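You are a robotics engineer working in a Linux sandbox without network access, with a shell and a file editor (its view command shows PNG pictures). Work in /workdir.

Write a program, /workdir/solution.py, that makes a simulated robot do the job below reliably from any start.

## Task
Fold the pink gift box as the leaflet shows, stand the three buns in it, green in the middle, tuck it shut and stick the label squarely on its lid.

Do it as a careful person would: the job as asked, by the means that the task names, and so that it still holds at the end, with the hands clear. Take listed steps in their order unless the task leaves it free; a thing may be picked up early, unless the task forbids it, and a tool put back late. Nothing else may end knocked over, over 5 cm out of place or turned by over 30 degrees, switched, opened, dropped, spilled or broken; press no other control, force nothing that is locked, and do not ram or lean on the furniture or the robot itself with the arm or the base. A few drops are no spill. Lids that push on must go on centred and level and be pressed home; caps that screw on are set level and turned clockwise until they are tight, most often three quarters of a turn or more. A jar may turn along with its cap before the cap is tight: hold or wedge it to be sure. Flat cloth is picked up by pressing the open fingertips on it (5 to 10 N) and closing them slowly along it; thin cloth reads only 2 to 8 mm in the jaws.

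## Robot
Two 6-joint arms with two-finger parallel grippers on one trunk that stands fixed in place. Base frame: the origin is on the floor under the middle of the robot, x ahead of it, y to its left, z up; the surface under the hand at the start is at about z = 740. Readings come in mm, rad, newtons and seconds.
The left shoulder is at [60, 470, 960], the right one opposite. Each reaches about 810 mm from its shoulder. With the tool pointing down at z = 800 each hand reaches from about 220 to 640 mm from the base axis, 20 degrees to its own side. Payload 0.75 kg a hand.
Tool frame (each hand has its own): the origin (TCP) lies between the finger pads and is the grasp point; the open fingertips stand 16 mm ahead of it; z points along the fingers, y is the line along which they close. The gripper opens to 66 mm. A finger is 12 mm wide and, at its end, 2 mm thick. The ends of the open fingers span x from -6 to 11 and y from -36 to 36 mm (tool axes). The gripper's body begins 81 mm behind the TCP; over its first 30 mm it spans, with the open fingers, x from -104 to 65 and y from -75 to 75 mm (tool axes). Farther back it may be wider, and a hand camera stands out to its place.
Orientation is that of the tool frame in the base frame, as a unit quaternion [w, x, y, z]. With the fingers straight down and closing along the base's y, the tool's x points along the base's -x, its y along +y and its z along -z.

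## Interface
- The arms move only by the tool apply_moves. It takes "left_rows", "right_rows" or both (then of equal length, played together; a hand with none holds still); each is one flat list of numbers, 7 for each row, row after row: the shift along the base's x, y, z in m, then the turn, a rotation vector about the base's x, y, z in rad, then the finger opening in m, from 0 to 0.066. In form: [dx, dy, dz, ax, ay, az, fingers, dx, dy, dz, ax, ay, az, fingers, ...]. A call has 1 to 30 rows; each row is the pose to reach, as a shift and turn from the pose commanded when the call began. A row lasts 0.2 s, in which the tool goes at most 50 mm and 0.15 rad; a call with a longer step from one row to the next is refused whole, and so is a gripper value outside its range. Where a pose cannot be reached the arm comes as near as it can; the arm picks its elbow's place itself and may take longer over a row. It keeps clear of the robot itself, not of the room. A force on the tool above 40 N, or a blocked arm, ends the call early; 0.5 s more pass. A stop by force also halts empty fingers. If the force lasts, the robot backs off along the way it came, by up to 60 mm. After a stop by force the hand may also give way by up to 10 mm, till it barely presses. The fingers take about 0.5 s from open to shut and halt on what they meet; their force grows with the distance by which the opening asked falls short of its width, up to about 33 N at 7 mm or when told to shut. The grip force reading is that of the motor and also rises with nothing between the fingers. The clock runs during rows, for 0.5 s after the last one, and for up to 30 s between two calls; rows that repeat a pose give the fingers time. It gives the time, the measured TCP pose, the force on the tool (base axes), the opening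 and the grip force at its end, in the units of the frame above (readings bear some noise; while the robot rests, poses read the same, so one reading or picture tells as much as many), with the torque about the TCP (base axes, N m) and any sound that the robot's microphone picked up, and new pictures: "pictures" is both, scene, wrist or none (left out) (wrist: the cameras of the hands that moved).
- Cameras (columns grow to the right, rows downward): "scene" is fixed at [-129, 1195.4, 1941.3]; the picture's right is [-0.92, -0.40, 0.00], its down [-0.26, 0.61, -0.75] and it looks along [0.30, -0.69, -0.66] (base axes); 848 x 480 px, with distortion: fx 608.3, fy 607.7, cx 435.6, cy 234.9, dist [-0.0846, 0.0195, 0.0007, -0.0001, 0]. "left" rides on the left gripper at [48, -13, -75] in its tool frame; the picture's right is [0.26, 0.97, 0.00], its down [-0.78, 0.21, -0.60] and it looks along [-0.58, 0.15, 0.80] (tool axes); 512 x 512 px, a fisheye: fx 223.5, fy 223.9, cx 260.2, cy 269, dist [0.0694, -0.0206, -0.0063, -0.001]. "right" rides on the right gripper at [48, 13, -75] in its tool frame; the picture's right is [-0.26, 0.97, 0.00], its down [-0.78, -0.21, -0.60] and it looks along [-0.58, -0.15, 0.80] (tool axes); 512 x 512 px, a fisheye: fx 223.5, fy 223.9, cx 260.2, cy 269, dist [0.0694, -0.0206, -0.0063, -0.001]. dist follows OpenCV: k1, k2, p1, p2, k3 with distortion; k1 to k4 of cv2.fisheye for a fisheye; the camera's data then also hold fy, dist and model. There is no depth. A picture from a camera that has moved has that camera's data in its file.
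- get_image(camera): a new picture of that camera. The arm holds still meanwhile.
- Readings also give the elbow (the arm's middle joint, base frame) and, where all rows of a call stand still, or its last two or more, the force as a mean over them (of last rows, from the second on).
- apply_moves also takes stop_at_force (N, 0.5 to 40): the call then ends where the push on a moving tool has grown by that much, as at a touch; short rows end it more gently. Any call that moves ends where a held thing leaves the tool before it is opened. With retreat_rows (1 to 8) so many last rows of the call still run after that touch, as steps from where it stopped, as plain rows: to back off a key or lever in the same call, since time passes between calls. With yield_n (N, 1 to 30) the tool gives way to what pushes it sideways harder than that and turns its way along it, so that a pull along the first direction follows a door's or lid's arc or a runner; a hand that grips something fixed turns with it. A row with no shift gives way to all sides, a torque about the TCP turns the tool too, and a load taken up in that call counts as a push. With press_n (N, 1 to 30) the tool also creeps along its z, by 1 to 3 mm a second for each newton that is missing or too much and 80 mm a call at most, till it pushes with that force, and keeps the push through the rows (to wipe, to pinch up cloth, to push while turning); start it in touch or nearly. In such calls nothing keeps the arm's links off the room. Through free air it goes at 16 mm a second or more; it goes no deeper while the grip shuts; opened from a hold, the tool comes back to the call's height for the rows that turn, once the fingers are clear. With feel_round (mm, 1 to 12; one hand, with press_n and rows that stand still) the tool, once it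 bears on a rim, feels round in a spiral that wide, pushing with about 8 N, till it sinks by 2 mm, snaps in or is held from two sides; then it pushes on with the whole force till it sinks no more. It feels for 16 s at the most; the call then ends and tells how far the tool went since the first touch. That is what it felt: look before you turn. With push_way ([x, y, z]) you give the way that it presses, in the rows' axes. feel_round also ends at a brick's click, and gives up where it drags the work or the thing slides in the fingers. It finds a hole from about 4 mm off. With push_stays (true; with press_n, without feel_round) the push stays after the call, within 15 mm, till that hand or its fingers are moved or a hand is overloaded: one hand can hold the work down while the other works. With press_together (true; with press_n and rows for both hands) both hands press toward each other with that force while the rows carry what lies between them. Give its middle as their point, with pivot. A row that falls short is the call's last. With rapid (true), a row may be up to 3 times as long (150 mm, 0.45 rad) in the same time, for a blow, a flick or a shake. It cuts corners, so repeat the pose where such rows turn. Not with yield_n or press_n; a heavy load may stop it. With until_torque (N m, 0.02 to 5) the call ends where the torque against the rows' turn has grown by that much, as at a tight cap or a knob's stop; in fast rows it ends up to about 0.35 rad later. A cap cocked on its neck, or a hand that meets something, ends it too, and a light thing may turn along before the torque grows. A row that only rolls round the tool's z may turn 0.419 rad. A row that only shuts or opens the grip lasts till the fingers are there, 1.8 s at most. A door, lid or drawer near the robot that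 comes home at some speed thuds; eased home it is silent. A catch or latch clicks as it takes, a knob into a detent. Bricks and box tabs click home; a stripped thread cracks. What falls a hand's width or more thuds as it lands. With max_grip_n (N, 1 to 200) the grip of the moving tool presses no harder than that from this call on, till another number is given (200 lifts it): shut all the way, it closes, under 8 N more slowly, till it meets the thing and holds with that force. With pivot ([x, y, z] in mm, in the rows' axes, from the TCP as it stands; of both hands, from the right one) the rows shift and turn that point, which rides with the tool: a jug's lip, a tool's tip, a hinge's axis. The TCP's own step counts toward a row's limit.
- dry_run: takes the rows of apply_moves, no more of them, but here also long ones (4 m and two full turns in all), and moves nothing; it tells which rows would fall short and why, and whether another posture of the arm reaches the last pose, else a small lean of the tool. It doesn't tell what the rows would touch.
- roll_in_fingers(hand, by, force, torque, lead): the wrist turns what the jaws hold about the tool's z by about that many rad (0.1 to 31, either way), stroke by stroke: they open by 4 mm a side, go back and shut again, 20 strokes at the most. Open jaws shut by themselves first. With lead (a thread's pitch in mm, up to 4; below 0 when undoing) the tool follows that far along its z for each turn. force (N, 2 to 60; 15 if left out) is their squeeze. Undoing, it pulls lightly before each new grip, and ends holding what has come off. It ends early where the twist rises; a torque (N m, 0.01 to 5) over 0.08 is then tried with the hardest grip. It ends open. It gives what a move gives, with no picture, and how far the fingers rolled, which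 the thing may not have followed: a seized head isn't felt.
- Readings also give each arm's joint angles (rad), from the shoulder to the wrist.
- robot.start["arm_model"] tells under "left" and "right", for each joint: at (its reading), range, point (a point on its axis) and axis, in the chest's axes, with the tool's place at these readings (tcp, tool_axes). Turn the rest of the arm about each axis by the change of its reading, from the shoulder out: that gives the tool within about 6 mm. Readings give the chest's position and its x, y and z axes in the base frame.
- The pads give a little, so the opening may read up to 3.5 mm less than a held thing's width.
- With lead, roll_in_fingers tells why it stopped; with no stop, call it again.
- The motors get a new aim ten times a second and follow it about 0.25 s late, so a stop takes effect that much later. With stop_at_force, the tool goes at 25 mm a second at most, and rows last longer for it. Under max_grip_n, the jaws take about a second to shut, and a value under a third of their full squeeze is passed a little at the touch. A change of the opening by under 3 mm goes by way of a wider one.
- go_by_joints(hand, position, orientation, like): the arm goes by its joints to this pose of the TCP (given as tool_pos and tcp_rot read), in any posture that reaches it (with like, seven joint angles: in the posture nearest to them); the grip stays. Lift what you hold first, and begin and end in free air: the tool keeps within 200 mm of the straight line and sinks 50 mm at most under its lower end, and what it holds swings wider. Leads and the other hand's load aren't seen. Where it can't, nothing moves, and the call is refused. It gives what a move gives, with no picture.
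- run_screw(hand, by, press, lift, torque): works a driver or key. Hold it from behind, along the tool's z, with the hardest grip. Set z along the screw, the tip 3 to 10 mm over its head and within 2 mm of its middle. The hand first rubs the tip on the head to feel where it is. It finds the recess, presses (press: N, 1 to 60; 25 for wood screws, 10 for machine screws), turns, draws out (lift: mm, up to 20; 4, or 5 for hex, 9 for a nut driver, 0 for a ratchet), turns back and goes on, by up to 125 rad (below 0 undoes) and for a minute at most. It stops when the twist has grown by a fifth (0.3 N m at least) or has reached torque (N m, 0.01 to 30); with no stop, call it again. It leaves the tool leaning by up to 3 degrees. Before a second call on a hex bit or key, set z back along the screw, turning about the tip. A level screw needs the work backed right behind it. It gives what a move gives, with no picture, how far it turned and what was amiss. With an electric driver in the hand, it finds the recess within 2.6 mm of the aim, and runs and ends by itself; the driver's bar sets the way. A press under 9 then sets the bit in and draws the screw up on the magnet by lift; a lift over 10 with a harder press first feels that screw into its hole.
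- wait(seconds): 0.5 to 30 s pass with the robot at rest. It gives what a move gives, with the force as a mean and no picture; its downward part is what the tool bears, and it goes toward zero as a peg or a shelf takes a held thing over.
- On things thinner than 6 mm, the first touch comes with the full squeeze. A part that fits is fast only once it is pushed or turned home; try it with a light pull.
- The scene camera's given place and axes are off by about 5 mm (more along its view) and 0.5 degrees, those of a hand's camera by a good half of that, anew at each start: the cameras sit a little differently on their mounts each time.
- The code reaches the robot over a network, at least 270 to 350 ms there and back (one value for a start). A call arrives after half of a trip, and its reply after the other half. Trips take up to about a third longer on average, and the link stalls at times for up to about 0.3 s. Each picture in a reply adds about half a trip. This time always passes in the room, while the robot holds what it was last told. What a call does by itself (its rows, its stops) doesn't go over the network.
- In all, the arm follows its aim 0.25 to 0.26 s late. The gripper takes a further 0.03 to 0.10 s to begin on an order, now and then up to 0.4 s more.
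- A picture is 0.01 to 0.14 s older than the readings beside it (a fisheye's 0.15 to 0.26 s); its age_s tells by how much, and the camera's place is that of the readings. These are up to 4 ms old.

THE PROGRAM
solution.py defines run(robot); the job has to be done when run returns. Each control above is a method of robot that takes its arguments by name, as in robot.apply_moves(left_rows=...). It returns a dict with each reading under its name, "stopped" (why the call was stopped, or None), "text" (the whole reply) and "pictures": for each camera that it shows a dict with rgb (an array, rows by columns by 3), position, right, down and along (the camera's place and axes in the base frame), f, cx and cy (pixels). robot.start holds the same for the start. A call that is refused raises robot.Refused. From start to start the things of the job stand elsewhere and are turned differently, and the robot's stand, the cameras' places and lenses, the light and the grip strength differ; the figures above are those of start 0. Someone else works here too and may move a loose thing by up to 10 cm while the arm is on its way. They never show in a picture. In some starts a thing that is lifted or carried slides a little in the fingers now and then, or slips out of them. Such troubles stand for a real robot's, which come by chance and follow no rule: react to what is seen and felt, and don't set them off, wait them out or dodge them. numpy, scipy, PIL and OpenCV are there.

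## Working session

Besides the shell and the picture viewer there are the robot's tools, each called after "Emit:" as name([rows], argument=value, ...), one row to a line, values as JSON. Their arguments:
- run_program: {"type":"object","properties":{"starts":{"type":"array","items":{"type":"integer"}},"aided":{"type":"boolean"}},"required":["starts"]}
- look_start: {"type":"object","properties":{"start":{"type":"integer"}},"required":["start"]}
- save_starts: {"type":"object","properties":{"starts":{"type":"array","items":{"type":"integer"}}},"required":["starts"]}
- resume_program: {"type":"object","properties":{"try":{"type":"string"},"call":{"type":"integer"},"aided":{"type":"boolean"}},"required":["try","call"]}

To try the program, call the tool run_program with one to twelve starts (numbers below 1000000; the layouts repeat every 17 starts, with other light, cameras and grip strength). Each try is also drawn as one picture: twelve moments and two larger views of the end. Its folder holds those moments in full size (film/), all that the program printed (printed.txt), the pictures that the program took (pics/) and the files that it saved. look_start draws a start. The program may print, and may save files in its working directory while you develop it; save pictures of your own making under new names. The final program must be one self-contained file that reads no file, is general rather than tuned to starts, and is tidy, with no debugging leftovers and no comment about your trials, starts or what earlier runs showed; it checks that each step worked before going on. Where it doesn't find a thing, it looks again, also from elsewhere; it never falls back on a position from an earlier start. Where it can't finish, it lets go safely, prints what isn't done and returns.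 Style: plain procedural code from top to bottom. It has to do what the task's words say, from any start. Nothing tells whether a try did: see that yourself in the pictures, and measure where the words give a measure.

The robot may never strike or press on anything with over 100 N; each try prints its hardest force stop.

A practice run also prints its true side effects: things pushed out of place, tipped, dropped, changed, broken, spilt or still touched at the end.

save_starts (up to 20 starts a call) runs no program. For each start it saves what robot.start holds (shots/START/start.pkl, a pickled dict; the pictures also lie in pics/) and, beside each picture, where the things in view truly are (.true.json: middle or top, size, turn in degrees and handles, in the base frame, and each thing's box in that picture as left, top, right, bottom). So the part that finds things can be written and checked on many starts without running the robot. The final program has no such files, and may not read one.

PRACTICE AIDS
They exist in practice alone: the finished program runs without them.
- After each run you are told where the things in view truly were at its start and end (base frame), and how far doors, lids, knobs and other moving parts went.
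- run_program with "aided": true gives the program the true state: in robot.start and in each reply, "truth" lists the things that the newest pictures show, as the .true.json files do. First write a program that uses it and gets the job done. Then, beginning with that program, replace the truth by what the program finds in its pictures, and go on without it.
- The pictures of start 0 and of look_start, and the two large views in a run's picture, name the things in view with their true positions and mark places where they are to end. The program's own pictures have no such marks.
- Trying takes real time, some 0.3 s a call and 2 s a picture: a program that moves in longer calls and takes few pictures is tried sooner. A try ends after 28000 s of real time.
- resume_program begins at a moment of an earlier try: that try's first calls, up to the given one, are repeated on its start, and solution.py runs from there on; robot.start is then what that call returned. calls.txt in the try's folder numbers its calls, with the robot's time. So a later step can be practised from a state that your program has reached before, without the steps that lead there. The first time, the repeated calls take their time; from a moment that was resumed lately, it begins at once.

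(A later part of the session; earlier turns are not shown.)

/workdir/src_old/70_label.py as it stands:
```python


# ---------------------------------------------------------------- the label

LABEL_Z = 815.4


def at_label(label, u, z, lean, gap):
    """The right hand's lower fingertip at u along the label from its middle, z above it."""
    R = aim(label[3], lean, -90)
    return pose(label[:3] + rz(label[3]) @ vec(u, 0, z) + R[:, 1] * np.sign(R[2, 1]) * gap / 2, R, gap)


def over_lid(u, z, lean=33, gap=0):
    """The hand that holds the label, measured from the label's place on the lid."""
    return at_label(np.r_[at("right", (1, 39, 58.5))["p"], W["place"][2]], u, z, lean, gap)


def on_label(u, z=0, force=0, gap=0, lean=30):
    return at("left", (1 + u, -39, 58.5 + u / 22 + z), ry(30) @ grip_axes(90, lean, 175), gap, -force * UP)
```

```bash
cd /workdir && cat src/70_label.py
```

```text
# ---------------------------------------------------------------- the label
# A label's place is its middle and its heading: the way from its free end to its purple disc.

def survey_label():
    """Find the label on its feeder, and keep the feeder as an obstacle."""
    for x, y in ((420, -350), (330, -380), (510, -350), (420, -460), (420, -240)):
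        travel({"right": [over_table("right", x, y)]})
        found = find_label(look("right"), vec(x, y, LABEL_Z), np.eye(3), 220)
        print("label", found)  # DEV
        if found:
            middle, heading = found
            W["things"]["feeder"] = np.array([np.r_[middle + rz(heading) @ vec(47.5 + u, v, z), 12] for z in (-11, -33, -55)
                                              for u in range(-50, 51, 20) for v in range(-50, 51, 20)])
            return np.r_[middle, heading]
    raise Trouble("the label is not seen on its feeder")


def at_label(label, u, z, lean, gap):
    """The right hand's lower fingertip at u along the label from its middle, z above it."""
    R = aim(label[3], lean, -90)
    return pose(label[:3] + rz(label[3]) @ vec(u, 0, z) + R[:, 1] * np.sign(R[2, 1]) * gap / 2, R, gap)


def best_lean(leans, path_for):
    """The first lean at which the right hand follows a path, clear of the robot's plate."""
    for lean in leans:
        path = path_for(lean)
        try:
            rows = plan({"right": path}, 100, {"right": posture_for("right", path)})["right"]
        except Trouble:
            continue
        if all(abs(q[4]) > 0.15 and clearance("right", q, np.zeros((1, 4)), gap) > 7 for q, gap, _ in rows):
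            return lean
    raise Trouble("the label is out of reach")


def peel_path(label, lean):
    """A finger goes under the label's free end and bends it up to the jaws' slant; then they shut."""
    rise = 13 * cos(lean)
    return [at_label(label, u, z, lean, gap) for u, z, gap in (
        (-46, 40, 28), (-44, 8, 28), (-40, -7, 28), (-31, -7, 28), (-27, rise - 6, 14), (-25, rise, 0), (-25, rise, 0),
        (-25, rise + 1, 0), (-16, 30, 0), (5, 80, 0))]


def pick_label():
    label = survey_label()
    lean = best_lean((52, 46, 40, 34, 28, 22, 58), lambda lean: peel_path(label, lean))
    travel({"right": peel_path(label, lean)})
    found = find_label(look("right"), label[:3], np.eye(3), 70)
    print("label", lean, found)  # DEV
    if not found or norm(found[0] - label[:3]) > 12:
        raise Trouble("the label is no longer where it was")
    path = peel_path(np.r_[found], lean)
    move("right", *path[1:3])
    settle("right")
    move("right", *path[3:], speed=22)
    W["label"] = "in hand"
    tlabel("picked")  # DEV


def label_place():
    return np.r_[at("right", (2, 39, 58.5))["p"], W["place"][2]]


def on_label(u, z=0, force=0, gap=0, lean=30):
    """The left hand's fingertips over the label's place on the lid."""
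    return at("left", (2 + u, -39, 58.5 + u / 22 + z), ry(lean) @ grip_axes(90, lean, 175), gap, -force * UP)


def lay_path(place, lean, free):
    """The label's far edge meets the lid first; the rest is rolled down, and the finger peeled off it."""
    touch = vec(35 - free * sin(lean), free * cos(lean))
    steps = [touch + (0, 36), touch + (0, 7), touch + (0, 1)]
    steps += [touch + (vec(39 - free, 10) - touch) * part for part in ((0.38, 0.2), (0.67, 0.48), (0.88, 0.75), (1, 1))]
    return ([at_label(place, u, z, lean, 0) for u, z in steps]
            + [at_label(place, u - free, z, lean - less, 14) for u, z, less in ((39, 10, 0), (28, 10, 0), (18, 12, 5), (10, 30, 5))])


def lay_label():
    place = label_place()
    lean = best_lean((33, 27, 21, 15), lambda lean: lay_path(place, lean, 60))
    travel({"right": lay_path(place, lean, 60)})
    arrive({"left": [on_label(80, 45, gap=66), on_label(18)]})
    p, R = tip("right")
    face = R[:, 1] * np.sign(R[2, 1])
    axes = np.c_[R[:, 2], np.cross(face, R[:, 2]), face]
    found = find_label(look("left"), p, axes, 80)
    if not found:
        W["label"] = "on its feeder"
        raise Trouble("the label is not between the fingers")
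    along, aside, _ = (found[0] - p) @ axes @ rz(found[1])
    print("held", along, aside, found[1])  # DEV
    path = lay_path(place, lean, along + 35)
    for point in path:
        point["p"] = point["p"] - aside * rz(place[3])[:, 1]
        point["R"] = point["R"] @ turn(-np.radians(found[1]) * face @ R)
    move("right", path[1])
    settle("right")
    W["label"] = "laid"
    move("right", *path[2:7], speed=20)
    move("left", on_label(40, 20), on_label(18, 8))
    settle("left")
    move("left", on_label(18), on_label(18, 0, 5), speed=30)
    move("right", *path[7:], speed=20)
    tlabel("laid")  # DEV
    move("right", pose(path[-1]["p"] + vec(0, -60, 50)))
    move("left", on_label(18), on_label(18, 20))
    park("right")


def press_label():
    path = [on_label(u, z, force, 26, 0) for u in np.linspace(29, -31, 7) for z, force in ((7, 0), (1, 0), (0, 6), (0, 6), (1, 0), (7, 0))]
    travel({"left": [on_label(29, 20, 0, 26, 0)] + path[:3]})
    settle("left")
    move("left", *path, on_label(-31, 60, 0, 66, 0), speed=60)
    where("left", "pressed")  # DEV


def check_label():
    """See that the label lies squarely on its place."""
    place = label_place()
    for up in (60, 100):
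        travel({"left": [on_label(0, up, 0, 66, 0)]})
        found = find_label(look("left"), place[:3], rz(place[3]), 100)
        print("label seen", found and (in_box("left", found[0]), found[1]))  # DEV
        if found:
            off = norm(found[0] - place[:3])
            if off > 8 or abs(found[1]) > 6:
                print("The label lies %.0f mm and %.0f degrees off its place." % (off, abs(found[1])))
            return
    raise Trouble("the label is not seen on the lid")


def stick_label():
    if W["label"] == "on its feeder":
        pick_label()
    if W["label"] == "in hand":
        locate("left", 1)
        park("left")
        lay_label()
    press_label()
    check_label()
    tlabel("end")  # DEV
```

```bash
cd /workdir && cat src/10_arm.py
```

```text
import re

import cv2
import numpy as np
from scipy.spatial.distance import cdist
from scipy.spatial.transform import Rotation

HANDS = ("left", "right")
SIDE = {"left": 1, "right": -1}
OTHER = {"left": "right", "right": "left"}
TABLE = 740.0
UP = np.array([0.0, 0.0, 1.0])
DOWN = np.diag([-1.0, 1.0, -1.0])

# The arm: link lengths (mm), joint limits (rad), friction dead bands (rad), give (rad per N mm).
UPPER, KNEE = np.hypot(300, 59.55), np.arctan2(59.55, 300)
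FORE, HAND = 300.0, 199.7
TIP = np.array([3.0, 0.0, 16.0])
Q_LOW = np.array([-3.0, -1.78, 0.32, -3.0, -1.8, -3.0])
Q_HIGH = np.array([3.0, 1.2, 3.05, 3.0, 2.16, 3.0])
DEAD_BAND = np.array([4.6, 11.7, 7.1, 1.5, 1.1, 4.5]) / 1000
GIVE = 1 / np.array([43e3, 200e3, 170e3, 78e3, 37e3, 10.4e3])

# What the program knows: the robot, its last reply, both arms, the box.
W = {}


class Trouble(Exception):
    """A step did not work out."""


# ---------------------------------------------------------------- geometry

def rot_x(a):
    c, s = np.cos(a), np.sin(a)
    return np.array([[1, 0, 0], [0, c, -s], [0, s, c]])


def rot_y(a):
    c, s = np.cos(a), np.sin(a)
    return np.array([[c, 0, s], [0, 1, 0], [-s, 0, c]])


def rot_z(a):
    c, s = np.cos(a), np.sin(a)
    return np.array([[c, -s, 0], [s, c, 0], [0, 0, 1]])


def rx(deg):
    return rot_x(np.radians(deg))


def ry(deg):
    return rot_y(np.radians(deg))


def rz(deg):
    return rot_z(np.radians(deg))


def turn(vector):
    return cv2.Rodrigues(np.asarray(vector, float))[0]


def turn_of(R):
    return Rotation.from_matrix(R).as_rotvec()


def vec(*values):
    return np.array(values, float)


def norm(v):
    return np.linalg.norm(v, axis=-1)


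def unit(v):
    return v / (norm(v)[..., None] + 1e-12)


def aim(heading, lean, roll=0):
    """Fingers leaning from straight down toward a heading; at roll 0 the camera trails them."""
    return rz(heading) @ ry(-lean) @ DOWN @ rz(roll)


# ---------------------------------------------------------------- kinematics

def chain(hand, q):
    """TCP, tool axes, joint points and joint axes of the nominal arm."""
    s = -SIDE[hand]
    shoulder = vec(60, -470 * s, 960)
    A = rot_z(s * q[0])
    B = A @ rot_y(q[1])
    C = B @ rot_y(q[2])
    D = C @ rot_z(s * q[3])
    E = D @ rot_y(q[4])
    R = E @ rot_z(s * q[5])
    elbow = shoulder + B @ vec(59.55, 0, 300)
    wrist = elbow + C[:, 2] * FORE
    points = np.array([shoulder, shoulder, elbow, wrist, wrist, wrist])
    axes = np.array([s * A[:, 2], B[:, 1], C[:, 1], s * C[:, 2], D[:, 1], s * E[:, 2]])
    return wrist + R[:, 2] * HAND, R, points, axes


def jacobian(hand, q, ahead=(0, 0, 0)):
    p, R, points, axes = chain(hand, q)
    return np.vstack([np.cross(axes, p + R @ ahead - points).T, axes.T])


def nominal_joints(hand, p, R):
    """Joints of the nominal arm for a TCP pose, in both postures of the wrist."""
    s = -SIDE[hand]
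    w = p - R[:, 2] * HAND - vec(60, -470 * s, 960)
    c = (w @ w - UPPER ** 2 - FORE ** 2) / (2 * UPPER * FORE)
    if abs(c) > 1:
        return []
    bend = np.arccos(c)
    pitch = np.arctan2(np.hypot(w[0], w[1]), w[2]) - np.arctan2(FORE * np.sin(bend), UPPER + FORE * c)
    yaw = np.arctan2(w[1], w[0])
    M = (rot_z(yaw) @ rot_y(pitch + bend)).T @ R
    return [vec(s * yaw, pitch - KNEE, bend + KNEE, s * np.arctan2(f * M[1, 2], f * M[0, 2]),
                f * np.arccos(np.clip(M[2, 2], -1, 1)), s * np.arctan2(f * M[2, 1], -f * M[2, 0]))
            for f in (1, -1)]


def sag(hand, q):
    """How far each joint rests beyond its command under the arm's weight."""
    _, R, points, axes = chain(hand, q)
    lever = np.cross(-UP, axes)
    return (lever @ R[:, 0] * vec(0, -0.6, 1.2, -1.4, -1.0, -4.2)
            + lever @ R[:, 2] * vec(0, 2.2, 3.1, 10.3, 5.9, 0)
            + lever @ (points[3] - points[2]) * vec(0, 12.7, 7.4, 0, 0, 0) / 300
            + lever @ (points[2] - points[0]) * vec(0, 14.6, 0, 0, 0, 0) / 300) / 1000


def tip_pose(hand, q, cal=None):
    """True fingertip pose at joint readings q.

    cal: joint offsets (0:6, mrad), shift and turn of the arm's foot (6:12), of its camera (12:18).
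    """
    cal = W[hand]["cal"] if cal is None else cal
    p, R = chain(hand, q + cal[:6] / 1000)[:2]
    B, foot = turn(cal[9:12] / 1000), vec(60, 470 * SIDE[hand], 830)
    return foot + cal[6:9] + B @ (p + R @ TIP - foot), B @ R


def postures(hand, p, R):
    """All joint readings that put the true fingertips at a pose."""
    cal = W[hand]["cal"]
    B, foot = turn(cal[9:12] / 1000), vec(60, 470 * SIDE[hand], 830)
    both = nominal_joints(hand, foot + B.T @ (p - R @ TIP - foot - cal[6:9]), B.T @ R)
    return [q for q in (q - cal[:6] / 1000 for q in both) if (q > Q_LOW).all() and (q < Q_HIGH).all()]


def joints_for(hand, p, R, near):
    """The posture for a pose that is nearest to `near`, or None if the pose is out of reach."""
    return min(postures(hand, p, R), key=lambda q: np.abs(q - near).sum(), default=None)


def read_tcp(reply, hand):
    w, x, y, z = reply[hand + "_tcp_rot"]
    return vec(*reply[hand + "_tool_pos"]), Rotation.from_quat([x, y, z, w]).as_matrix()


def read_joints(reply, hand):
    """The joint readings, sharpened by the finer reading of the tool's pose."""
    q = np.delete(vec(*reply[hand + "_joint angles"]), 2)
    p, R = chain(hand, q)[:2]
    p_read, R_read = read_tcp(reply, hand)
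    weight = vec(6, 6, 6, 800, 800, 800)
    J = jacobian(hand, q) * weight[:, None]
    miss = np.r_[p_read - p, turn_of(R_read @ R.T)] * weight
    return q + np.linalg.solve(J.T @ J + np.eye(6) * 1400 ** 2, J.T @ miss)


# ---------------------------------------------------------------- motion

def begin(robot):
    W.clear()
    W.update(robot=robot, folds=dict.fromkeys(NAMES[1:], 0.0), doubts=set(), fixed=set(), things={}, buns=[],
             clicked=False, label="on its feeder")
    for hand in HANDS:
        q = read_joints(robot.start, hand)
        W[hand] = dict(cal=np.zeros(18), goal=q, gap=66.0, push=np.zeros(3), trim=np.zeros(6),
                       way=np.zeros(6), command=(chain(hand, q - sag(hand, q))[0], DOWN), drift=0)
    take_reply(robot.start)


def take_reply(reply):
    W["reply"] = reply
    for hand in HANDS:
        W[hand]["q"] = read_joints(reply, hand)


def tip(hand):
    """Where the fingertips are."""
    return tip_pose(hand, W[hand]["q"])


def goal(hand):
    """Where the fingertips were last sent."""
    return tip_pose(hand, W[hand]["goal"])


def command_for(hand, q, way, push):
    """The TCP command under which the joints come to q and the fingertips push as told."""
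    load = GIVE * (jacobian(hand, q, TIP)[:3].T @ push)
    ordered = q + DEAD_BAND * way - sag(hand, q) + load + W[hand]["trim"]
    return chain(hand, np.clip(ordered, Q_LOW - 0.03, Q_HIGH + 0.015))[:2]


def step_toward(start, end):
    """The pose on the way from start to end that one row can reach."""
    shift, swing = end[0] - start[0], turn_of(end[1] @ start[1].T)
    part = 1 / max(norm(shift) / 49, norm(swing) / 0.145, 1)
    return start[0] + part * shift, turn(part * swing) @ start[1]


def play(tracks, hold=0, **options):
    """Send rows of (joints, gap, push) per hand. A hand without a track rests in its dead band."""
    count, first = max(len(track) for track in tracks.values()) + hold, 0
    while first < count:
        rows, end = {}, min(first + 30, count)
        for hand in HANDS:
            arm = W[hand]
            if hand not in tracks:
                if not arm["way"].any() or options.get("pictures") == "wrist":
                    continue
                arm["way"] = np.zeros(6)
            track = tracks.get(hand) or [(arm["goal"], arm["gap"], arm["push"])]
            p0, R0 = arm["command"]
            rows[hand + "_rows"] = []
            for k in range(first, end):
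                q, arm["gap"], arm["push"] = track[min(k, len(track) - 1)]
                arm["way"] = np.clip(arm["way"] + (q - arm["goal"]) / 0.0006, -1, 1)
                arm["goal"] = q
                p, R = arm["command"] = step_toward(arm["command"], command_for(hand, q, arm["way"], arm["push"]))
                row = np.r_[(p - p0) / 1000, turn_of(R @ R0.T), np.clip(arm["gap"], 0, 66) / 1000]
                rows[hand + "_rows"] += row.tolist()
        reply = W["robot"].apply_moves(**rows, **{k: v for k, v in options.items() if end == count or k != "pictures"})
        take_reply(reply)
        W["clicked"] |= "click" in str(reply.get("heard"))
        why = reply["stopped"] or " ".join(reply[key] for key in reply if "out of reach" in key)
        # Card that springs off a finger also ends a call; the rest of the rows is then sent again.
        loose = "bun's place" not in W and re.search(r"row (\d+).*held thing left", why)
        for hand in HANDS:
            if why and hand + "_rows" in rows:
                arm = W[hand]
                arm.update(drift=0, trim=np.zeros(6))
                arm["command"] = command_for(hand, arm["q"], np.zeros(6), np.zeros(3))
                if not loose:
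                    arm.update(goal=arm["q"], way=np.zeros(6), push=np.zeros(3))
        if why and not loose:
            raise Trouble("the arm stopped: " + why)
        first = first + int(loose.group(1)) if loose else end
        count += bool(loose) and first >= count
    return reply


def pose(p=None, R=None, gap=None, push=(0, 0, 0)):
    """A waypoint for the fingertips; what is left out stays as it is."""
    return dict(p=p, R=R, gap=gap, push=vec(*push))


def plan(paths, speed, begins=None):
    """Rows along straight lines through each hand's waypoints; hands reach their n-th together."""
    tracks = {hand: [] for hand in paths}
    begins = begins or {hand: W[hand]["goal"] for hand in paths}
    state = {hand: (*tip_pose(hand, q), W[hand]["gap"], W[hand]["push"], q) for hand, q in begins.items()}
    for k in range(max(len(path) for path in paths.values())):
        ends, steps = {}, 1
        for hand, path in paths.items():
            point, (p0, R0, gap0, push0, _) = path[min(k, len(path) - 1)], state[hand]
            p, R, gap = (old if point[key] is None else point[key]
                         for key, old in (("p", p0), ("R", R0), ("gap", gap0)))
            ends[hand] = (p, R, gap, point["push"])
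            steps = max(steps, norm(p - p0) / (0.2 * speed), norm(turn_of(R @ R0.T)) / 0.1,
                        abs(gap - gap0) / (0.4 * speed), norm(point["push"] - push0) / 4)
        steps = int(np.ceil(steps - 1e-6))
        for hand, (p, R, gap, push) in ends.items():
            p0, R0, gap0, push0, q = state[hand]
            swing = turn_of(R @ R0.T)
            for t in np.arange(1, steps + 1) / steps:
                after = joints_for(hand, p0 + (p - p0) * t, turn(swing * t) @ R0, q)
                if after is None or np.abs(after - q).max() > 0.7:
                    raise Trouble("the %s hand cannot reach %s" % (hand, np.round(p0 + (p - p0) * t)))
                q = after
                tracks[hand].append((q, gap0 + (gap - gap0) * t, push0 + (push - push0) * t))
            state[hand] = (p, R, gap, push, q)
    return tracks


def move(hand, *path, speed=100, **options):
    return play(plan({hand: path}, speed), **options)


def move_both(paths, speed=100, **options):
    return play(plan(paths, speed), **options)


def posture_for(hand, path):
    """The posture at a path's first waypoint from which the hand best follows the rest."""
    best, lowest = None, np.inf
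    for q in postures(hand, path[0]["p"], path[0]["R"]):
        try:
            rows = np.array([row[0] for row in plan({hand: path}, 200, {hand: q})[hand]])
        except Trouble:
            continue
        room = np.minimum(rows - Q_LOW, Q_HIGH - rows)[:, 3:].min()
        cost = np.abs(q - W[hand]["goal"]).sum() + 2 * abs(q[3]) + 30 * max(0.3 - room, 0)
        if cost < lowest:
            best, lowest = q, cost
    if best is None:
        raise Trouble("the %s hand cannot work at %s" % (hand, np.round(path[0]["p"])))
    return best


def free_way(hand, end, bulge, steps):
    """Joints on the way to a posture: the wrist's turn evenly, the fingertips keep to a bulged line."""
    start, rows = W[hand]["goal"], []
    a, b = tip_pose(hand, start)[0], tip_pose(hand, end)[0]
    for t in np.arange(1, steps + 1) / steps:
        part = t * t * (3 - 2 * t) if bulge.any() else t
        q, line = start + (end - start) * part, a + (b - a) * part + bulge * (1 - (2 * t - 1) ** 4)
        for _ in range(4):
            J = jacobian(hand, q, TIP)[:3, :3]
            q[:3] += np.linalg.solve(J.T @ J + np.eye(3) * 30 ** 2, J.T @ (line - tip_pose(hand, q)[0]))
            q = np.clip(q, Q_LOW, Q_HIGH)
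        rows.append(q)
    return rows


def best_bulge(hand, end):
    """The smallest detour that keeps the hand clear of things."""
    things, s = obstacles(hand), SIDE[hand]
    best = (-np.inf, None)
    for bulge in ((0, 0, 0), (0, 0, 40), (-40, 0, 30), (0, 50 * s, 30), (0, 0, 90), (-80, 0, 50), (0, 100 * s, 50),
                  (-70, 80 * s, 50), (0, 0, 150), (-60, 60 * s, 140), (0, 0, 210)):
        room = [clearance(hand, q, things) for q in [W[hand]["goal"]] + free_way(hand, end, vec(*bulge), 16)]
        best = max(best, (min(room[1:-1]), bulge))
        if best[0] >= min(room[0] - 2, room[-1] - 2, 20):
            break
    if best[0] < 5: print("tight travel", hand, best, room[0], room[-1])  # DEV
    return vec(*best[1])


def travel(paths, **options):
    """Go through free air to each path's first waypoint, in the posture that suits the rest of the path."""
    ends = {hand: posture_for(hand, path) for hand, path in paths.items()}
    bulges = {hand: best_bulge(hand, end) for hand, end in ends.items()}
    steps = 2
    for hand, end in ends.items():
        rows = [W[hand]["goal"]] + free_way(hand, end, bulges[hand], 16)
        for q0, q in zip(rows, rows[1:]):
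            (p0, R0), (p, R) = tip_pose(hand, q0), tip_pose(hand, q)
            steps = max(steps, 16 * max(norm(p - p0) / 36, norm(turn_of(R @ R0.T)) / 0.115, np.abs(q - q0).max() / 0.2))
    tracks = {}
    for hand, end in ends.items():
        gap = W[hand]["gap"] if paths[hand][0]["gap"] is None else paths[hand][0]["gap"]
        tracks[hand] = [(q, gap, np.zeros(3)) for q in free_way(hand, end, bulges[hand], int(np.ceil(steps)))]
        W[hand]["trim"] = np.zeros(6)
    for hand, end in ends.items():
        if end[4] * W[hand]["goal"][4] < 0:
            tracks[hand] = flip_wrist(hand, tracks[hand])
    reply = play(tracks, **options)
    for hand in ends:
        learn_command(hand)
    return reply


def flip_wrist(hand, track):
    """Follow a track through the stretched wrist, where the arm must go by its joints; gives the rest of it."""
    arm = W[hand]
    bends = np.array([q[4] for q, _, _ in track]) * np.sign(arm["goal"][4])
    before, after = (bends > 0.2).sum(), min((bends > -0.2).sum(), len(track) - 1)
    if before:
        play({hand: track[:before]})
    q = track[after][0]
    p, R = command_for(hand, q, np.zeros(6), np.zeros(3))
    take_reply(W["robot"].go_by_joints(hand=hand, position=p.tolist(), like=np.insert(q, 2, 0).tolist(),
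                                       orientation=np.roll(Rotation.from_matrix(R).as_quat(), 1).tolist()))
    arm.update(command=(p, R), goal=q, way=np.zeros(6), drift=0)
    return track[after:]


def learn_command(hand):
    """In free air, what the hand misses its goal by tells where the robot's own command stands."""
    arm = W[hand]
    arm["drift"] += 1
    gain = max(1 / arm["drift"], 0.15)
    (p, R), (p_goal, R_goal) = chain(hand, arm["q"])[:2], chain(hand, arm["goal"])[:2]
    arm["command"] = (arm["command"][0] + gain * (p - p_goal),
                      turn(gain * turn_of(R @ R_goal.T)) @ arm["command"][1])


def settle(*hands, within=0.7, tries=3):
    """Trim the command until the hands, which must be free to move, stand at their goals."""
    for _ in range(tries):
        off = [hand for hand in hands if norm(tip(hand)[0] - goal(hand)[0]) > within]
        if not off:
            return
        for hand in off:
            arm = W[hand]
            miss = arm["goal"] - arm["q"]
            back = miss * arm["way"] <= 0
            arm["trim"] = arm["trim"] + miss * (np.abs(arm["way"]) > 0.5)
            arm["way"] = np.where(back, np.clip(miss / 0.001, -1, 1), arm["way"])
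        play({hand: [] for hand in off}, hold=1)
```

```bash
cd /workdir && cat src/20_see.py src/30_box.py src/37_spots.py
```

```text
# ---------------------------------------------------------------- cameras

def hand_camera(hand, q, cal=None):
    """True place and axes (right, down, along) of a hand's camera."""
    cal = W[hand]["cal"] if cal is None else cal
    p, R = tip_pose(hand, q, cal)
    place, axes = W[hand]["mount"]
    return p + R @ (place + cal[12:15]), R @ turn(cal[15:18] / 1000) @ axes


def given_camera(picture):
    axes = np.array([picture["right"], picture["down"], picture["along"]], float).T
    return vec(*picture["position"]), turn(turn_of(axes))


def note_cameras():
    """Note where the cameras sit, and take their colour cast from the pink of the card."""
    start = W["robot"].start
    for hand in HANDS:
        p, R = tip(hand)
        place, axes = given_camera(start["pictures"][hand])
        W[hand]["mount"] = R.T @ (place - p), R.T @ axes
    W["scene"] = given_camera(start["pictures"]["scene"])
    W["balance"] = dict.fromkeys(start["pictures"], np.float32(1))
    for camera in start["pictures"]:
        view = view_of(camera, start)
        card = view["smooth"][(view["pink"] > 0.05) & (view["smooth"][..., 0] > 110)]
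        if camera in HANDS and len(card) > 1500:
            tint = np.median(card, 0) / (1.38, 1, 1)
            W["balance"][camera] = np.float32(tint[1] / tint)


def view_of(camera, reply):
    """A picture with its camera's pose and the channels that the searches use."""
    view = dict(reply["pictures"][camera], camera=camera)
    view["joints"] = {hand: read_joints(reply, hand) for hand in HANDS}
    view["gaps"] = {hand: reply[hand + "_finger_gap"] for hand in HANDS}
    view["at"], view["axes"] = W["scene"] if camera == "scene" else hand_camera(camera, view["joints"][camera])
    rgb = view["smooth"] = cv2.GaussianBlur(np.asarray(view["rgb"], np.float32), (0, 0), 0.6) * W["balance"][camera]
    view["pink"] = rgb @ np.float32([0.65, -1, 0.35]) / (rgb[..., 0] + rgb[..., 1] + 20)
    return view


def look(camera):
    reply = W["robot"].get_image(camera=camera)
    if "left_tool_pos" in reply:
        take_reply(reply)
    return view_of(camera, dict(W["reply"], pictures=reply["pictures"]))


def to_pixels(view, c):
    """Pixels of points given in the camera's axes."""
    d = view["dist"]
    if view["model"] == "fisheye":
        r = np.hypot(c[..., 0], c[..., 1]) + 1e-9
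        t = np.arctan2(r, c[..., 2])
        t2 = np.minimum(t * t, 2.0)
        k = t * (1 + t2 * (d[0] + t2 * (d[1] + t2 * (d[2] + t2 * d[3])))) / r
        x, y = k * c[..., 0], k * c[..., 1]
    else:
        depth = np.maximum(c[..., 2], 1)
        a, b = c[..., 0] / depth, c[..., 1] / depth
        r2 = np.minimum(a * a + b * b, 1.5)
        k = 1 + r2 * (d[0] + r2 * (d[1] + r2 * d[4]))
        x = a * k + 2 * d[2] * a * b + d[3] * (r2 + 2 * a * a)
        y = b * k + d[2] * (r2 + 2 * b * b) + 2 * d[3] * a * b
    return np.stack([view["f"] * x + view["cx"], view["fy"] * y + view["cy"]], -1)


def project(view, points):
    return to_pixels(view, (points - view["at"]) @ view["axes"])


def rays(view, pixels):
    """Directions in the base frame of the rays through pixels."""
    pixels = np.asarray(pixels, float).reshape(-1, 2)
    x, y = (pixels[:, 0] - view["cx"]) / view["f"], (pixels[:, 1] - view["cy"]) / view["fy"]
    d = vec(*view["dist"])
    if view["model"] == "fisheye":
        r, t = np.hypot(x, y) + 1e-9, np.linspace(0, 1.4, 500)
        t = np.interp(r, t * np.polyval(np.r_[d[::-1], 1], t * t), t)
        c = np.c_[np.sin(t) * x / r, np.sin(t) * y / r, np.cos(t)]
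    else:
        c = unit(np.c_[cv2.undistortPoints(np.c_[x, y][:, None], np.eye(3), d)[:, 0], np.ones(len(x))])
    return c @ view["axes"].T


def on_level(view, pixels, z):
    way = rays(view, pixels)
    return view["at"] + way * ((z - view["at"][2]) / np.minimum(way[:, 2], -1e-3))[:, None]


def sample(image, pixels):
    """Values of an image at a two-dimensional array of pixels; zero outside it."""
    pixels = pixels.astype(np.float32)
    return cv2.remap(image, pixels[..., 0], pixels[..., 1], cv2.INTER_LINEAR)


def level_grid(x0, x1, y0, y1, z, step):
    x, y = np.meshgrid(np.arange(x0, x1, step), np.arange(y0, y1, step), indexing="ij")
    return np.stack([x, y, np.full(x.shape, float(z))], -1)


def solve(residuals, x, scale=None, rounds=3, plain=0):
    """Gauss-Newton steps; all but the last `plain` residuals count less beyond `scale`."""
    for _ in range(rounds):
        r = residuals(x)
        J = np.array([(residuals(x + d) - r) / 0.01 for d in np.eye(len(x)) * 0.01]).T
        weight = np.ones(len(r)) if scale is None else 1 / (1 + (r / scale) ** 2)
        weight[len(r) - plain:] = 1
        information = J.T @ (J * weight[:, None]) + np.eye(len(x)) * 1e-9
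        x = x - np.linalg.solve(information, J.T @ (r * weight))
    return x, residuals(x), information


# ---------------------------------------------------------------- the flat blank as a calibration target

# Box axes: x toward the lid, y to the left, origin on the table under the middle of the floor.
CARD = 2.9
HALF_OUTLINE = np.array([
    (-110, 10.5), (-110, 101), (-108, 101), (-106, 123), (-92, 147.7), (-58.5, 147.7), (-55, 144),
    (-53.3, 147), (-53.3, 162.2), (-49, 162.2), (-49, 168.5), (-46, 224.2), (-10, 224.2), (-9, 227), (0, 227),
    (9, 227), (10, 224.2), (46, 224.2), (49, 168.5), (49, 162.2), (53.3, 162.2), (53.3, 147), (55, 144),
    (58.5, 147.7), (92, 147.7), (106, 123), (107, 111), (114, 104), (119.5, 112), (131, 125.5),
    (154.5, 141.3), (185, 141.3), (202.3, 93.2), (209, 93.2), (209, 87.8), (239, 87.8), (246, 86.5),
    (253, 82), (258, 75), (260, 66), (260, 0)], float)


def outline_samples():
    points, normals = [], []
    for a, b in zip(HALF_OUTLINE[:-1], HALF_OUTLINE[1:]):
        length, way = norm(b - a), unit(b - a)
        for t in np.arange(3, length - 2.9, 4) if length >= 10 else ():
            for s in (1, -1):
                points.append((a[0] + way[0] * t, s * (a[1] + way[1] * t), CARD))
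                normals.append((-way[1], s * way[0], 0))
    return np.array(points), np.array(normals)


def box_frame(place):
    """Origin and axes for a place (x, y, heading in degrees)."""
    return vec(place[0], place[1], TABLE), rz(place[2])


def search_blank(view):
    """The place at which the blank's shape best covers the pink in a view."""
    step = 5
    pink = sample(view["pink"], project(view, level_grid(-100, 850, -550, 550, TABLE, step)))
    evidence = ((pink > 0.05).astype(np.float32) - (pink < -0.05))
    outline = np.r_[HALF_OUTLINE, HALF_OUTLINE[::-1] * (1, -1)]
    best = (-np.inf, None)
    for heading in range(-72, 73, 3):
        shape = np.zeros((121, 121), np.float32)
        corners = (outline @ rz(heading)[:2, :2].T)[:, ::-1] / step + 60
        cv2.fillPoly(shape, [np.round(corners * 16).astype(np.int32)], 1.0, shift=4)
        shape = 2 * shape - cv2.dilate(shape, np.ones((9, 9)))
        _, score, _, (column, row) = cv2.minMaxLoc(cv2.matchTemplate(evidence, shape, cv2.TM_CCORR))
        if score > best[0]:
            best = (score, vec(-100 + (row + 60) * step, -550 + (column + 60) * step, heading))
    return best[1]


def peak(profiles, allowed):
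    """Per row: the place (in samples, refined) and the height of the highest allowed value."""
    rows = np.arange(len(profiles))
    k = np.clip((profiles * allowed).argmax(1), 1, profiles.shape[1] - 2)
    before, top, after = profiles[rows, k - 1], profiles[rows, k], profiles[rows, k + 1]
    fine = np.clip(0.5 * (before - after) / np.minimum(before - 2 * top + after, -1e-6), -1, 1)
    return k + fine, top * allowed[rows, k]


def camera_over_blank(view, place):
    """The camera's pose in the blank's axes, from the blank's outline; None if that does not fit."""
    points, normals = outline_samples()
    origin, B = box_frame(place)
    at, axes = B.T @ (view["at"] - origin), B.T @ view["axes"]
    red = view["smooth"][..., 0] - 0.5 * view["smooth"][..., 1]
    for reach in (24, 16, 10, 6, 4, 3):
        pixels = to_pixels(view, (points - at) @ axes)
        along = to_pixels(view, (points + np.cross(normals, UP) - at) @ axes) - pixels
        across = unit(np.c_[along[:, 1], -along[:, 0]])
        across *= np.sign(((to_pixels(view, (points + normals - at) @ axes) - pixels) * across).sum(1))[:, None]
        lines = pixels[:, None] + across[:, None] * np.arange(-reach - 3, reach + 3.1, 0.5)[:, None]
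        pink, level = sample(view["pink"], lines), sample(red, lines)
        k, height = peak(level[:, 4:-8] - level[:, 8:-4], (pink[:, :-12] > 0.035) & (pink[:, 12:] < -0.04))
        good = height > 8
        if good.sum() < 90:
            return None
        found = (pixels + across * (k / 2 - reach)[:, None])[good]
        x, misses, information = solve(
            lambda x: ((to_pixels(view, (points[good] - at - x[:3]) @ (turn(x[3:] / 200) @ axes)) - found)
                       * across[good]).sum(1), np.zeros(6), max(0.5, reach / 6))
        at, axes = at + x[:3], turn(x[3:] / 200) @ axes
    if np.median(np.abs(misses)) > 0.45:
        return None
    return at, axes, np.linalg.inv(information)


def fit_arms(sights, place):
    """Find both arms' errors and the blank's place from the cameras' poses over the blank."""
    spread = vec(20, 15, 15, 60, 40, 40, 5, 5, 5, 10, 10, 10, 3, 3, 3, 5, 5, 5)
    weights = [np.linalg.inv(np.linalg.cholesky(fit[2] + np.eye(6) * 0.3 ** 2)) for _, fit in sights]

    def residuals(x):
        origin, B = box_frame(x[36:])
        out = []
        for (view, (at, axes, _)), weight in zip(sights, weights):
            hand = view["camera"]
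            p, R = hand_camera(hand, view["joints"][hand], x[:18] if hand == "left" else x[18:36])
            M = B.T @ R @ axes.T
            out.append(weight @ np.r_[B.T @ (p - origin) - at, 100 * (M - M.T)[[2, 0, 1], [1, 2, 0]]])
        return np.concatenate(out + [x[:36] / np.tile(spread, 2)])

    x, misses, _ = solve(residuals, np.r_[W["left"]["cal"], W["right"]["cal"], place], rounds=2)
    x, misses, _ = solve(residuals, x, scale=3, rounds=2, plain=36)
    W["left"]["cal"], W["right"]["cal"] = x[:18], x[18:36]
    return x[36:], norm(misses[:-36].reshape(-1, 6))


def has_label(hand):
    return hand == "right" and W["label"] == "in hand"


def park(*hands):
    travel({hand: [pose(vec(300, 370 * SIDE[hand], 960), DOWN, 0 if has_label(hand) else 66)] for hand in hands})


def calibrate():
    """Look at the blank from several postures; this tells the arms' errors and the blank's place."""
    place = search_blank(view_of("scene", W["robot"].start))
    postures = [((370, 170, 950), 70, 10, 0), ((430, 170, 900), 130, 30, -20), ((270, 160, 900), 20, 35, 10),
                ((330, 130, 860), 60, 35, 80), ((420, 150, 880), 95, 25, 160), ((330, 150, 870), 60, 20, -90),
                ((400, 130, 860), 60, 0, -20)]
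    sights = []
    for (x, y, z), heading, lean, roll in postures:
        reply = travel({hand: [pose(vec(x, SIDE[hand] * y, z), aim(-SIDE[hand] * heading, lean, SIDE[hand] * roll), 66)]
                        for hand in HANDS}, hold=2, pictures="wrist")
        for hand in HANDS:
            view = view_of(hand, reply)
            fit = camera_over_blank(view, place) or camera_over_blank(view, search_blank(view))
            if fit:
                sights.append((view, fit))
        place, misses = fit_arms(sights, place)
    print("calibration", len(sights), place, np.round(misses, 1), W["left"]["cal"].round(1), W["right"]["cal"].round(1))  # DEV
    W["place"] = place


# ---------------------------------------------------------------- the box as hinged panels

def cos(deg):
    return np.cos(np.radians(deg))


def sin(deg):
    return np.sin(np.radians(deg))


def oblong(x0, x1, y0, y1):
    return [(x0, y0), (x1, y0), (x1, y1), (x0, y1)]


def list_panels():
    """Name: parent, a point of the hinge, the way out from it and the outline, all in the flat blank."""
    flap = [(208.5, 87.8), (239, 87.8), (246, 86.5), (253, 82), (258, 75), (260, 66)]
    panels = {
        "floor": (None, (0, 0), (1, 0), oblong(-51.5, 51.5, -103.5, 103.5)),
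        "front wall": ("floor", (-51.5, 0), (-1, 0), oblong(-110, -51.5, -101, 101)),
        "back wall": ("floor", (51.5, 0), (1, 0), oblong(51.5, 110, -101, 101)),
        "lid": ("back wall", (110, 0), (1, 0), oblong(110, 208.5, -93.2, 93.2)),
        "tuck flap": ("lid", (208.5, 0), (1, 0), [(x, -y) for x, y in flap] + flap[::-1])}
    ear = [(55, 100), (107.5, 100), (106, 123), (92, 147.7), (58.5, 147.7), (55, 144)]
    wing = [(112, 92), (202.5, 92), (185, 141.3), (154.5, 141.3), (131, 125.5), (119.5, 112), (114, 104)]
    for side, s in SIDE.items():
        for name, parent, hinge, outline in (
                ("front ear", "front wall", 100, [(-x, y) for x, y in ear[::-1]]),
                ("back ear", "back wall", 100, ear),
                ("lid wing", "lid", 92, wing),
                ("outer wall", "floor", 103.5, oblong(-53.3, 53.3, 103.5, 161.5)),
                ("wall top", side + " outer wall", 161.5, oblong(-49, 49, 161.5, 168)),
                ("inner wall", side + " wall top", 168, [(-49, 168), (49, 168), (46, 224.2), (-46, 224.2)])):
            panels[side + " " + name] = (parent, (0, s * hinge), (0, s), [(x, s * y) for x, y in outline[::s]])
    return {name: (parent, vec(*hinge, CARD / 2), vec(*out, 0), np.array(outline, float))
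            for name, (parent, hinge, out, outline) in panels.items()}


PANELS = list_panels()


def panel_frame(name, folds):
    """Shift and turn that take a panel's points from the flat blank into the box's axes."""
    parent, hinge, out, _ = PANELS[name]
    if parent is None:
        return np.zeros(3), np.eye(3)
    shift, R = panel_frame(parent, folds)
    fold = turn(np.cross(out, UP) * np.radians(folds.get(name, 0)))
    return shift + R @ (hinge - fold @ hinge), R @ fold


# ---------------------------------------------------------------- poses in the box's axes
# Both hands use the same figures: y and all azimuths count toward the hand's own side.

def grip_axes(wrist, lean, camera):
    """Tool axes with the wrist leaning toward one azimuth and the camera facing out at another."""
    return rz(wrist) @ ry(lean) @ rz(camera - 180 - wrist) @ DOWN


def at(hand, point, R=None, gap=None, push=(0, 0, 0), finger=0):
    """A waypoint in the box's axes. With finger = +1 or -1 the point is that fingertip's inner edge."""
    origin, B = box_frame(W["place"])
    mirror = np.diag([1.0, SIDE[hand], 1.0])
    B = B @ mirror
    point = vec(*point) - (finger * gap / 2 * R[:, 1] if finger else 0)
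    return pose(origin + B @ point, None if R is None else B @ R @ mirror, gap, B @ vec(*push))


def in_box(hand, p):
    origin, B = box_frame(W["place"])
    return (p - origin) @ B * vec(1, SIDE[hand], 1)


# ---------------------------------------------------------------- keeping clear

def panel_samples(outline, step):
    low, high = outline.min(0) + 0.5, outline.max(0) - 0.5
    grid = [np.linspace(a, b, int((b - a) / step) + 2) for a, b in zip(low, high)]
    return np.array([(x, y, CARD / 2) for x in grid[0] for y in grid[1]
                     if cv2.pointPolygonTest(outline.astype(np.float32), (x, y), True) > -3])


def hand_balls(hand, q, gap=None):
    """The gripper as balls (x, y, z, radius): fingers, rail, cameras, body and what it carries."""
    half = (W[hand]["gap"] if gap is None else gap) / 2
    balls = [(0, s * (half + r / 2), -back, r) for s in (1, -1) for back, r in ((6, 7), (22, 12), (45, 19), (78, 26))]
    balls += [(x, y, -105, 17) for x in (-16, 16) for y in (-64, -40, 40, 64)]
    balls += [(45, y, -100, 20) for y in (-12, 12)] + [(x, 0, -132, 33) for x in (-50, -85)]
    balls += [(0, 0, -back, 42) for back in (130, 175, 220)]
    balls += [(0, 0, -8, 28)] * int(W["reply"][hand + "_finger_gap"] > W[hand]["gap"] + 8)
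    balls, (p, R) = np.array(balls, float), tip_pose(hand, q)
    return np.c_[p + balls[:, :3] @ R.T, balls[:, 3]]


def obstacles(hand):
    """The other hand, the box and the loose things as balls."""
    balls = [hand_balls(OTHER[hand], W[OTHER[hand]]["goal"])] + list(W["things"].values())
    balls += [[np.r_[p + 14 * UP, 28]] for _, p in W["buns"]]
    if "place" in W:
        origin, B = box_frame(W["place"])
        for name, (_, _, _, outline) in PANELS.items():
            shift, P = panel_frame(name, W["folds"])
            points = origin + (shift + panel_samples(outline, 14) @ P.T) @ B.T
            balls.append(np.c_[points, np.full(len(points), 3)])
    return np.vstack(balls)


def clearance(hand, q, things, gap=None):
    """The room between a hand and those things, the robot's own plate and the leaflet's stand."""
    balls = hand_balls(hand, q, gap)
    x, y, z, r = balls.T
    plate = np.maximum(x - 185, z - 835)
    stand = np.maximum(0.9 * (650 - x) + 0.4 * (z - TABLE), np.abs(y - 60) - 230)
    return ((np.minimum(np.minimum(plate, stand), (cdist(balls[:, :3], things[:, :3]) - things[:, 3]).min(1))) - r).min()


# ---------------------------------------------------------------- seeing buns and the label

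RIM = 16.5
LABEL_Z = 815.4


def plane_grid(origin, axes, half_u, half_v, step):
    u, v = np.meshgrid(*[np.arange(-half, half + step / 2, step) for half in (half_u, half_v)], indexing="ij")
    return origin + u[..., None] * axes[:, 0] + v[..., None] * axes[:, 1]


def find_spots(view, colour, radius, grid):
    """Round patches of a colour on a plane, the best first: their scores and their middles."""
    red, green, blue = cv2.split(view["smooth"])
    if colour == "purple":
        mask = (blue > 1.2 * green + 3) & (blue > 0.98 * red) & (view["pink"] > 0.07)
    else:
        mask = (blue < 0.5 * green - 5) & (red > 0.7 * green) & (red < 1.1 * green)
    mask = sample(mask.astype(np.float32), project(view, grid))
    step = norm(grid[1, 0] - grid[0, 0])
    reach = int(1.5 * radius / step) * step
    far = norm(plane_grid(np.zeros(3), np.eye(3), reach, reach, step)) / radius
    inside, round_it = far < 0.95, (far > 1.25) & (far < 1.5)
    scores = cv2.filter2D(mask, -1, np.float32(inside / inside.sum() - round_it / round_it.sum()), borderType=cv2.BORDER_CONSTANT)
    spots = []
    while scores.max() > 0.45:
        p = grid[np.unravel_index(scores.argmax(), scores.shape)]
        for _ in range(3):
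            weight = mask * (norm(grid - p) < 1.3 * radius)
            p = np.tensordot(weight, grid) / weight.sum()
        spots.append((scores.max(), p))
        scores[norm(grid - p) < 2 * radius] = 0
    return spots


def whiteness(view):
    return np.log(view["smooth"].min(2) + 20) - 8 * np.abs(view["pink"])


def find_buns(view, grid):
    """Colour, foot and plainness of each bun whose case has its rim in the grid's plane."""
    ring = np.array([(cos(a), sin(a), 0) for a in range(0, 360, 6)])
    white, buns = whiteness(view), []
    for colour in ("purple", "green"):
        for _, middle in find_spots(view, colour, 19, grid + 4 * UP):
            tries = plane_grid(middle - 4 * UP, np.eye(3), 8, 8, 1).reshape(-1, 1, 3)
            on, off = (sample(white, project(view, tries + radius * ring)) for radius in (27, 30))
            rim = np.clip(on - off, -0.3, 0.9).mean(1)
            buns.append((colour, tries[rim.argmax(), 0] - RIM * UP, rim.max()))
    return buns


def find_label(view, origin, axes, half):
    """The label's middle and its turn (degrees) in a plane, from its purple disc and its outline; or None."""
    spots = find_spots(view, "purple", 10, plane_grid(origin, axes, half, half, 1))
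    sides = [(u, 25 * s, 0, s) for u in range(-32, 33, 4) for s in (1, -1)]
    sides += [(35 * s, v, s, 0) for v in range(-22, 23, 4) for s in (1, -1)]
    points, outs = np.array(sides)[:, :2], np.array(sides)[:, 2:]
    white = whiteness(view)

    def contrast(middle, turned, width):
        flat = (axes @ rz(turned))[:, :2].T
        inner, outer = sample(white, project(view, middle + np.array([points - width * outs, points + width * outs]) @ flat))
        return np.mean(np.clip(inner - outer, -0.2, 0.9))

    for _, disc in spots[:3]:
        turned = max(range(-180, 180, 2), key=lambda a: contrast(disc - axes @ rz(a)[:, 0] * 21, a, 2.5))
        middle = disc - axes @ rz(turned)[:, 0] * 21
        for step in (1.5, 1, 0.6, 0.4, 0.25):
            tries = [(middle + axes @ vec(u, v, 0) * step, turned + 1.5 * a * step)
                     for u in (0, -1, 1) for v in (0, -1, 1) for a in (0, -1, 1)]
            middle, turned = max(tries, key=lambda x: contrast(*x, 0.4 + step))
        if contrast(middle, turned, 2) > 0.35:
            return middle, turned
    return None
```

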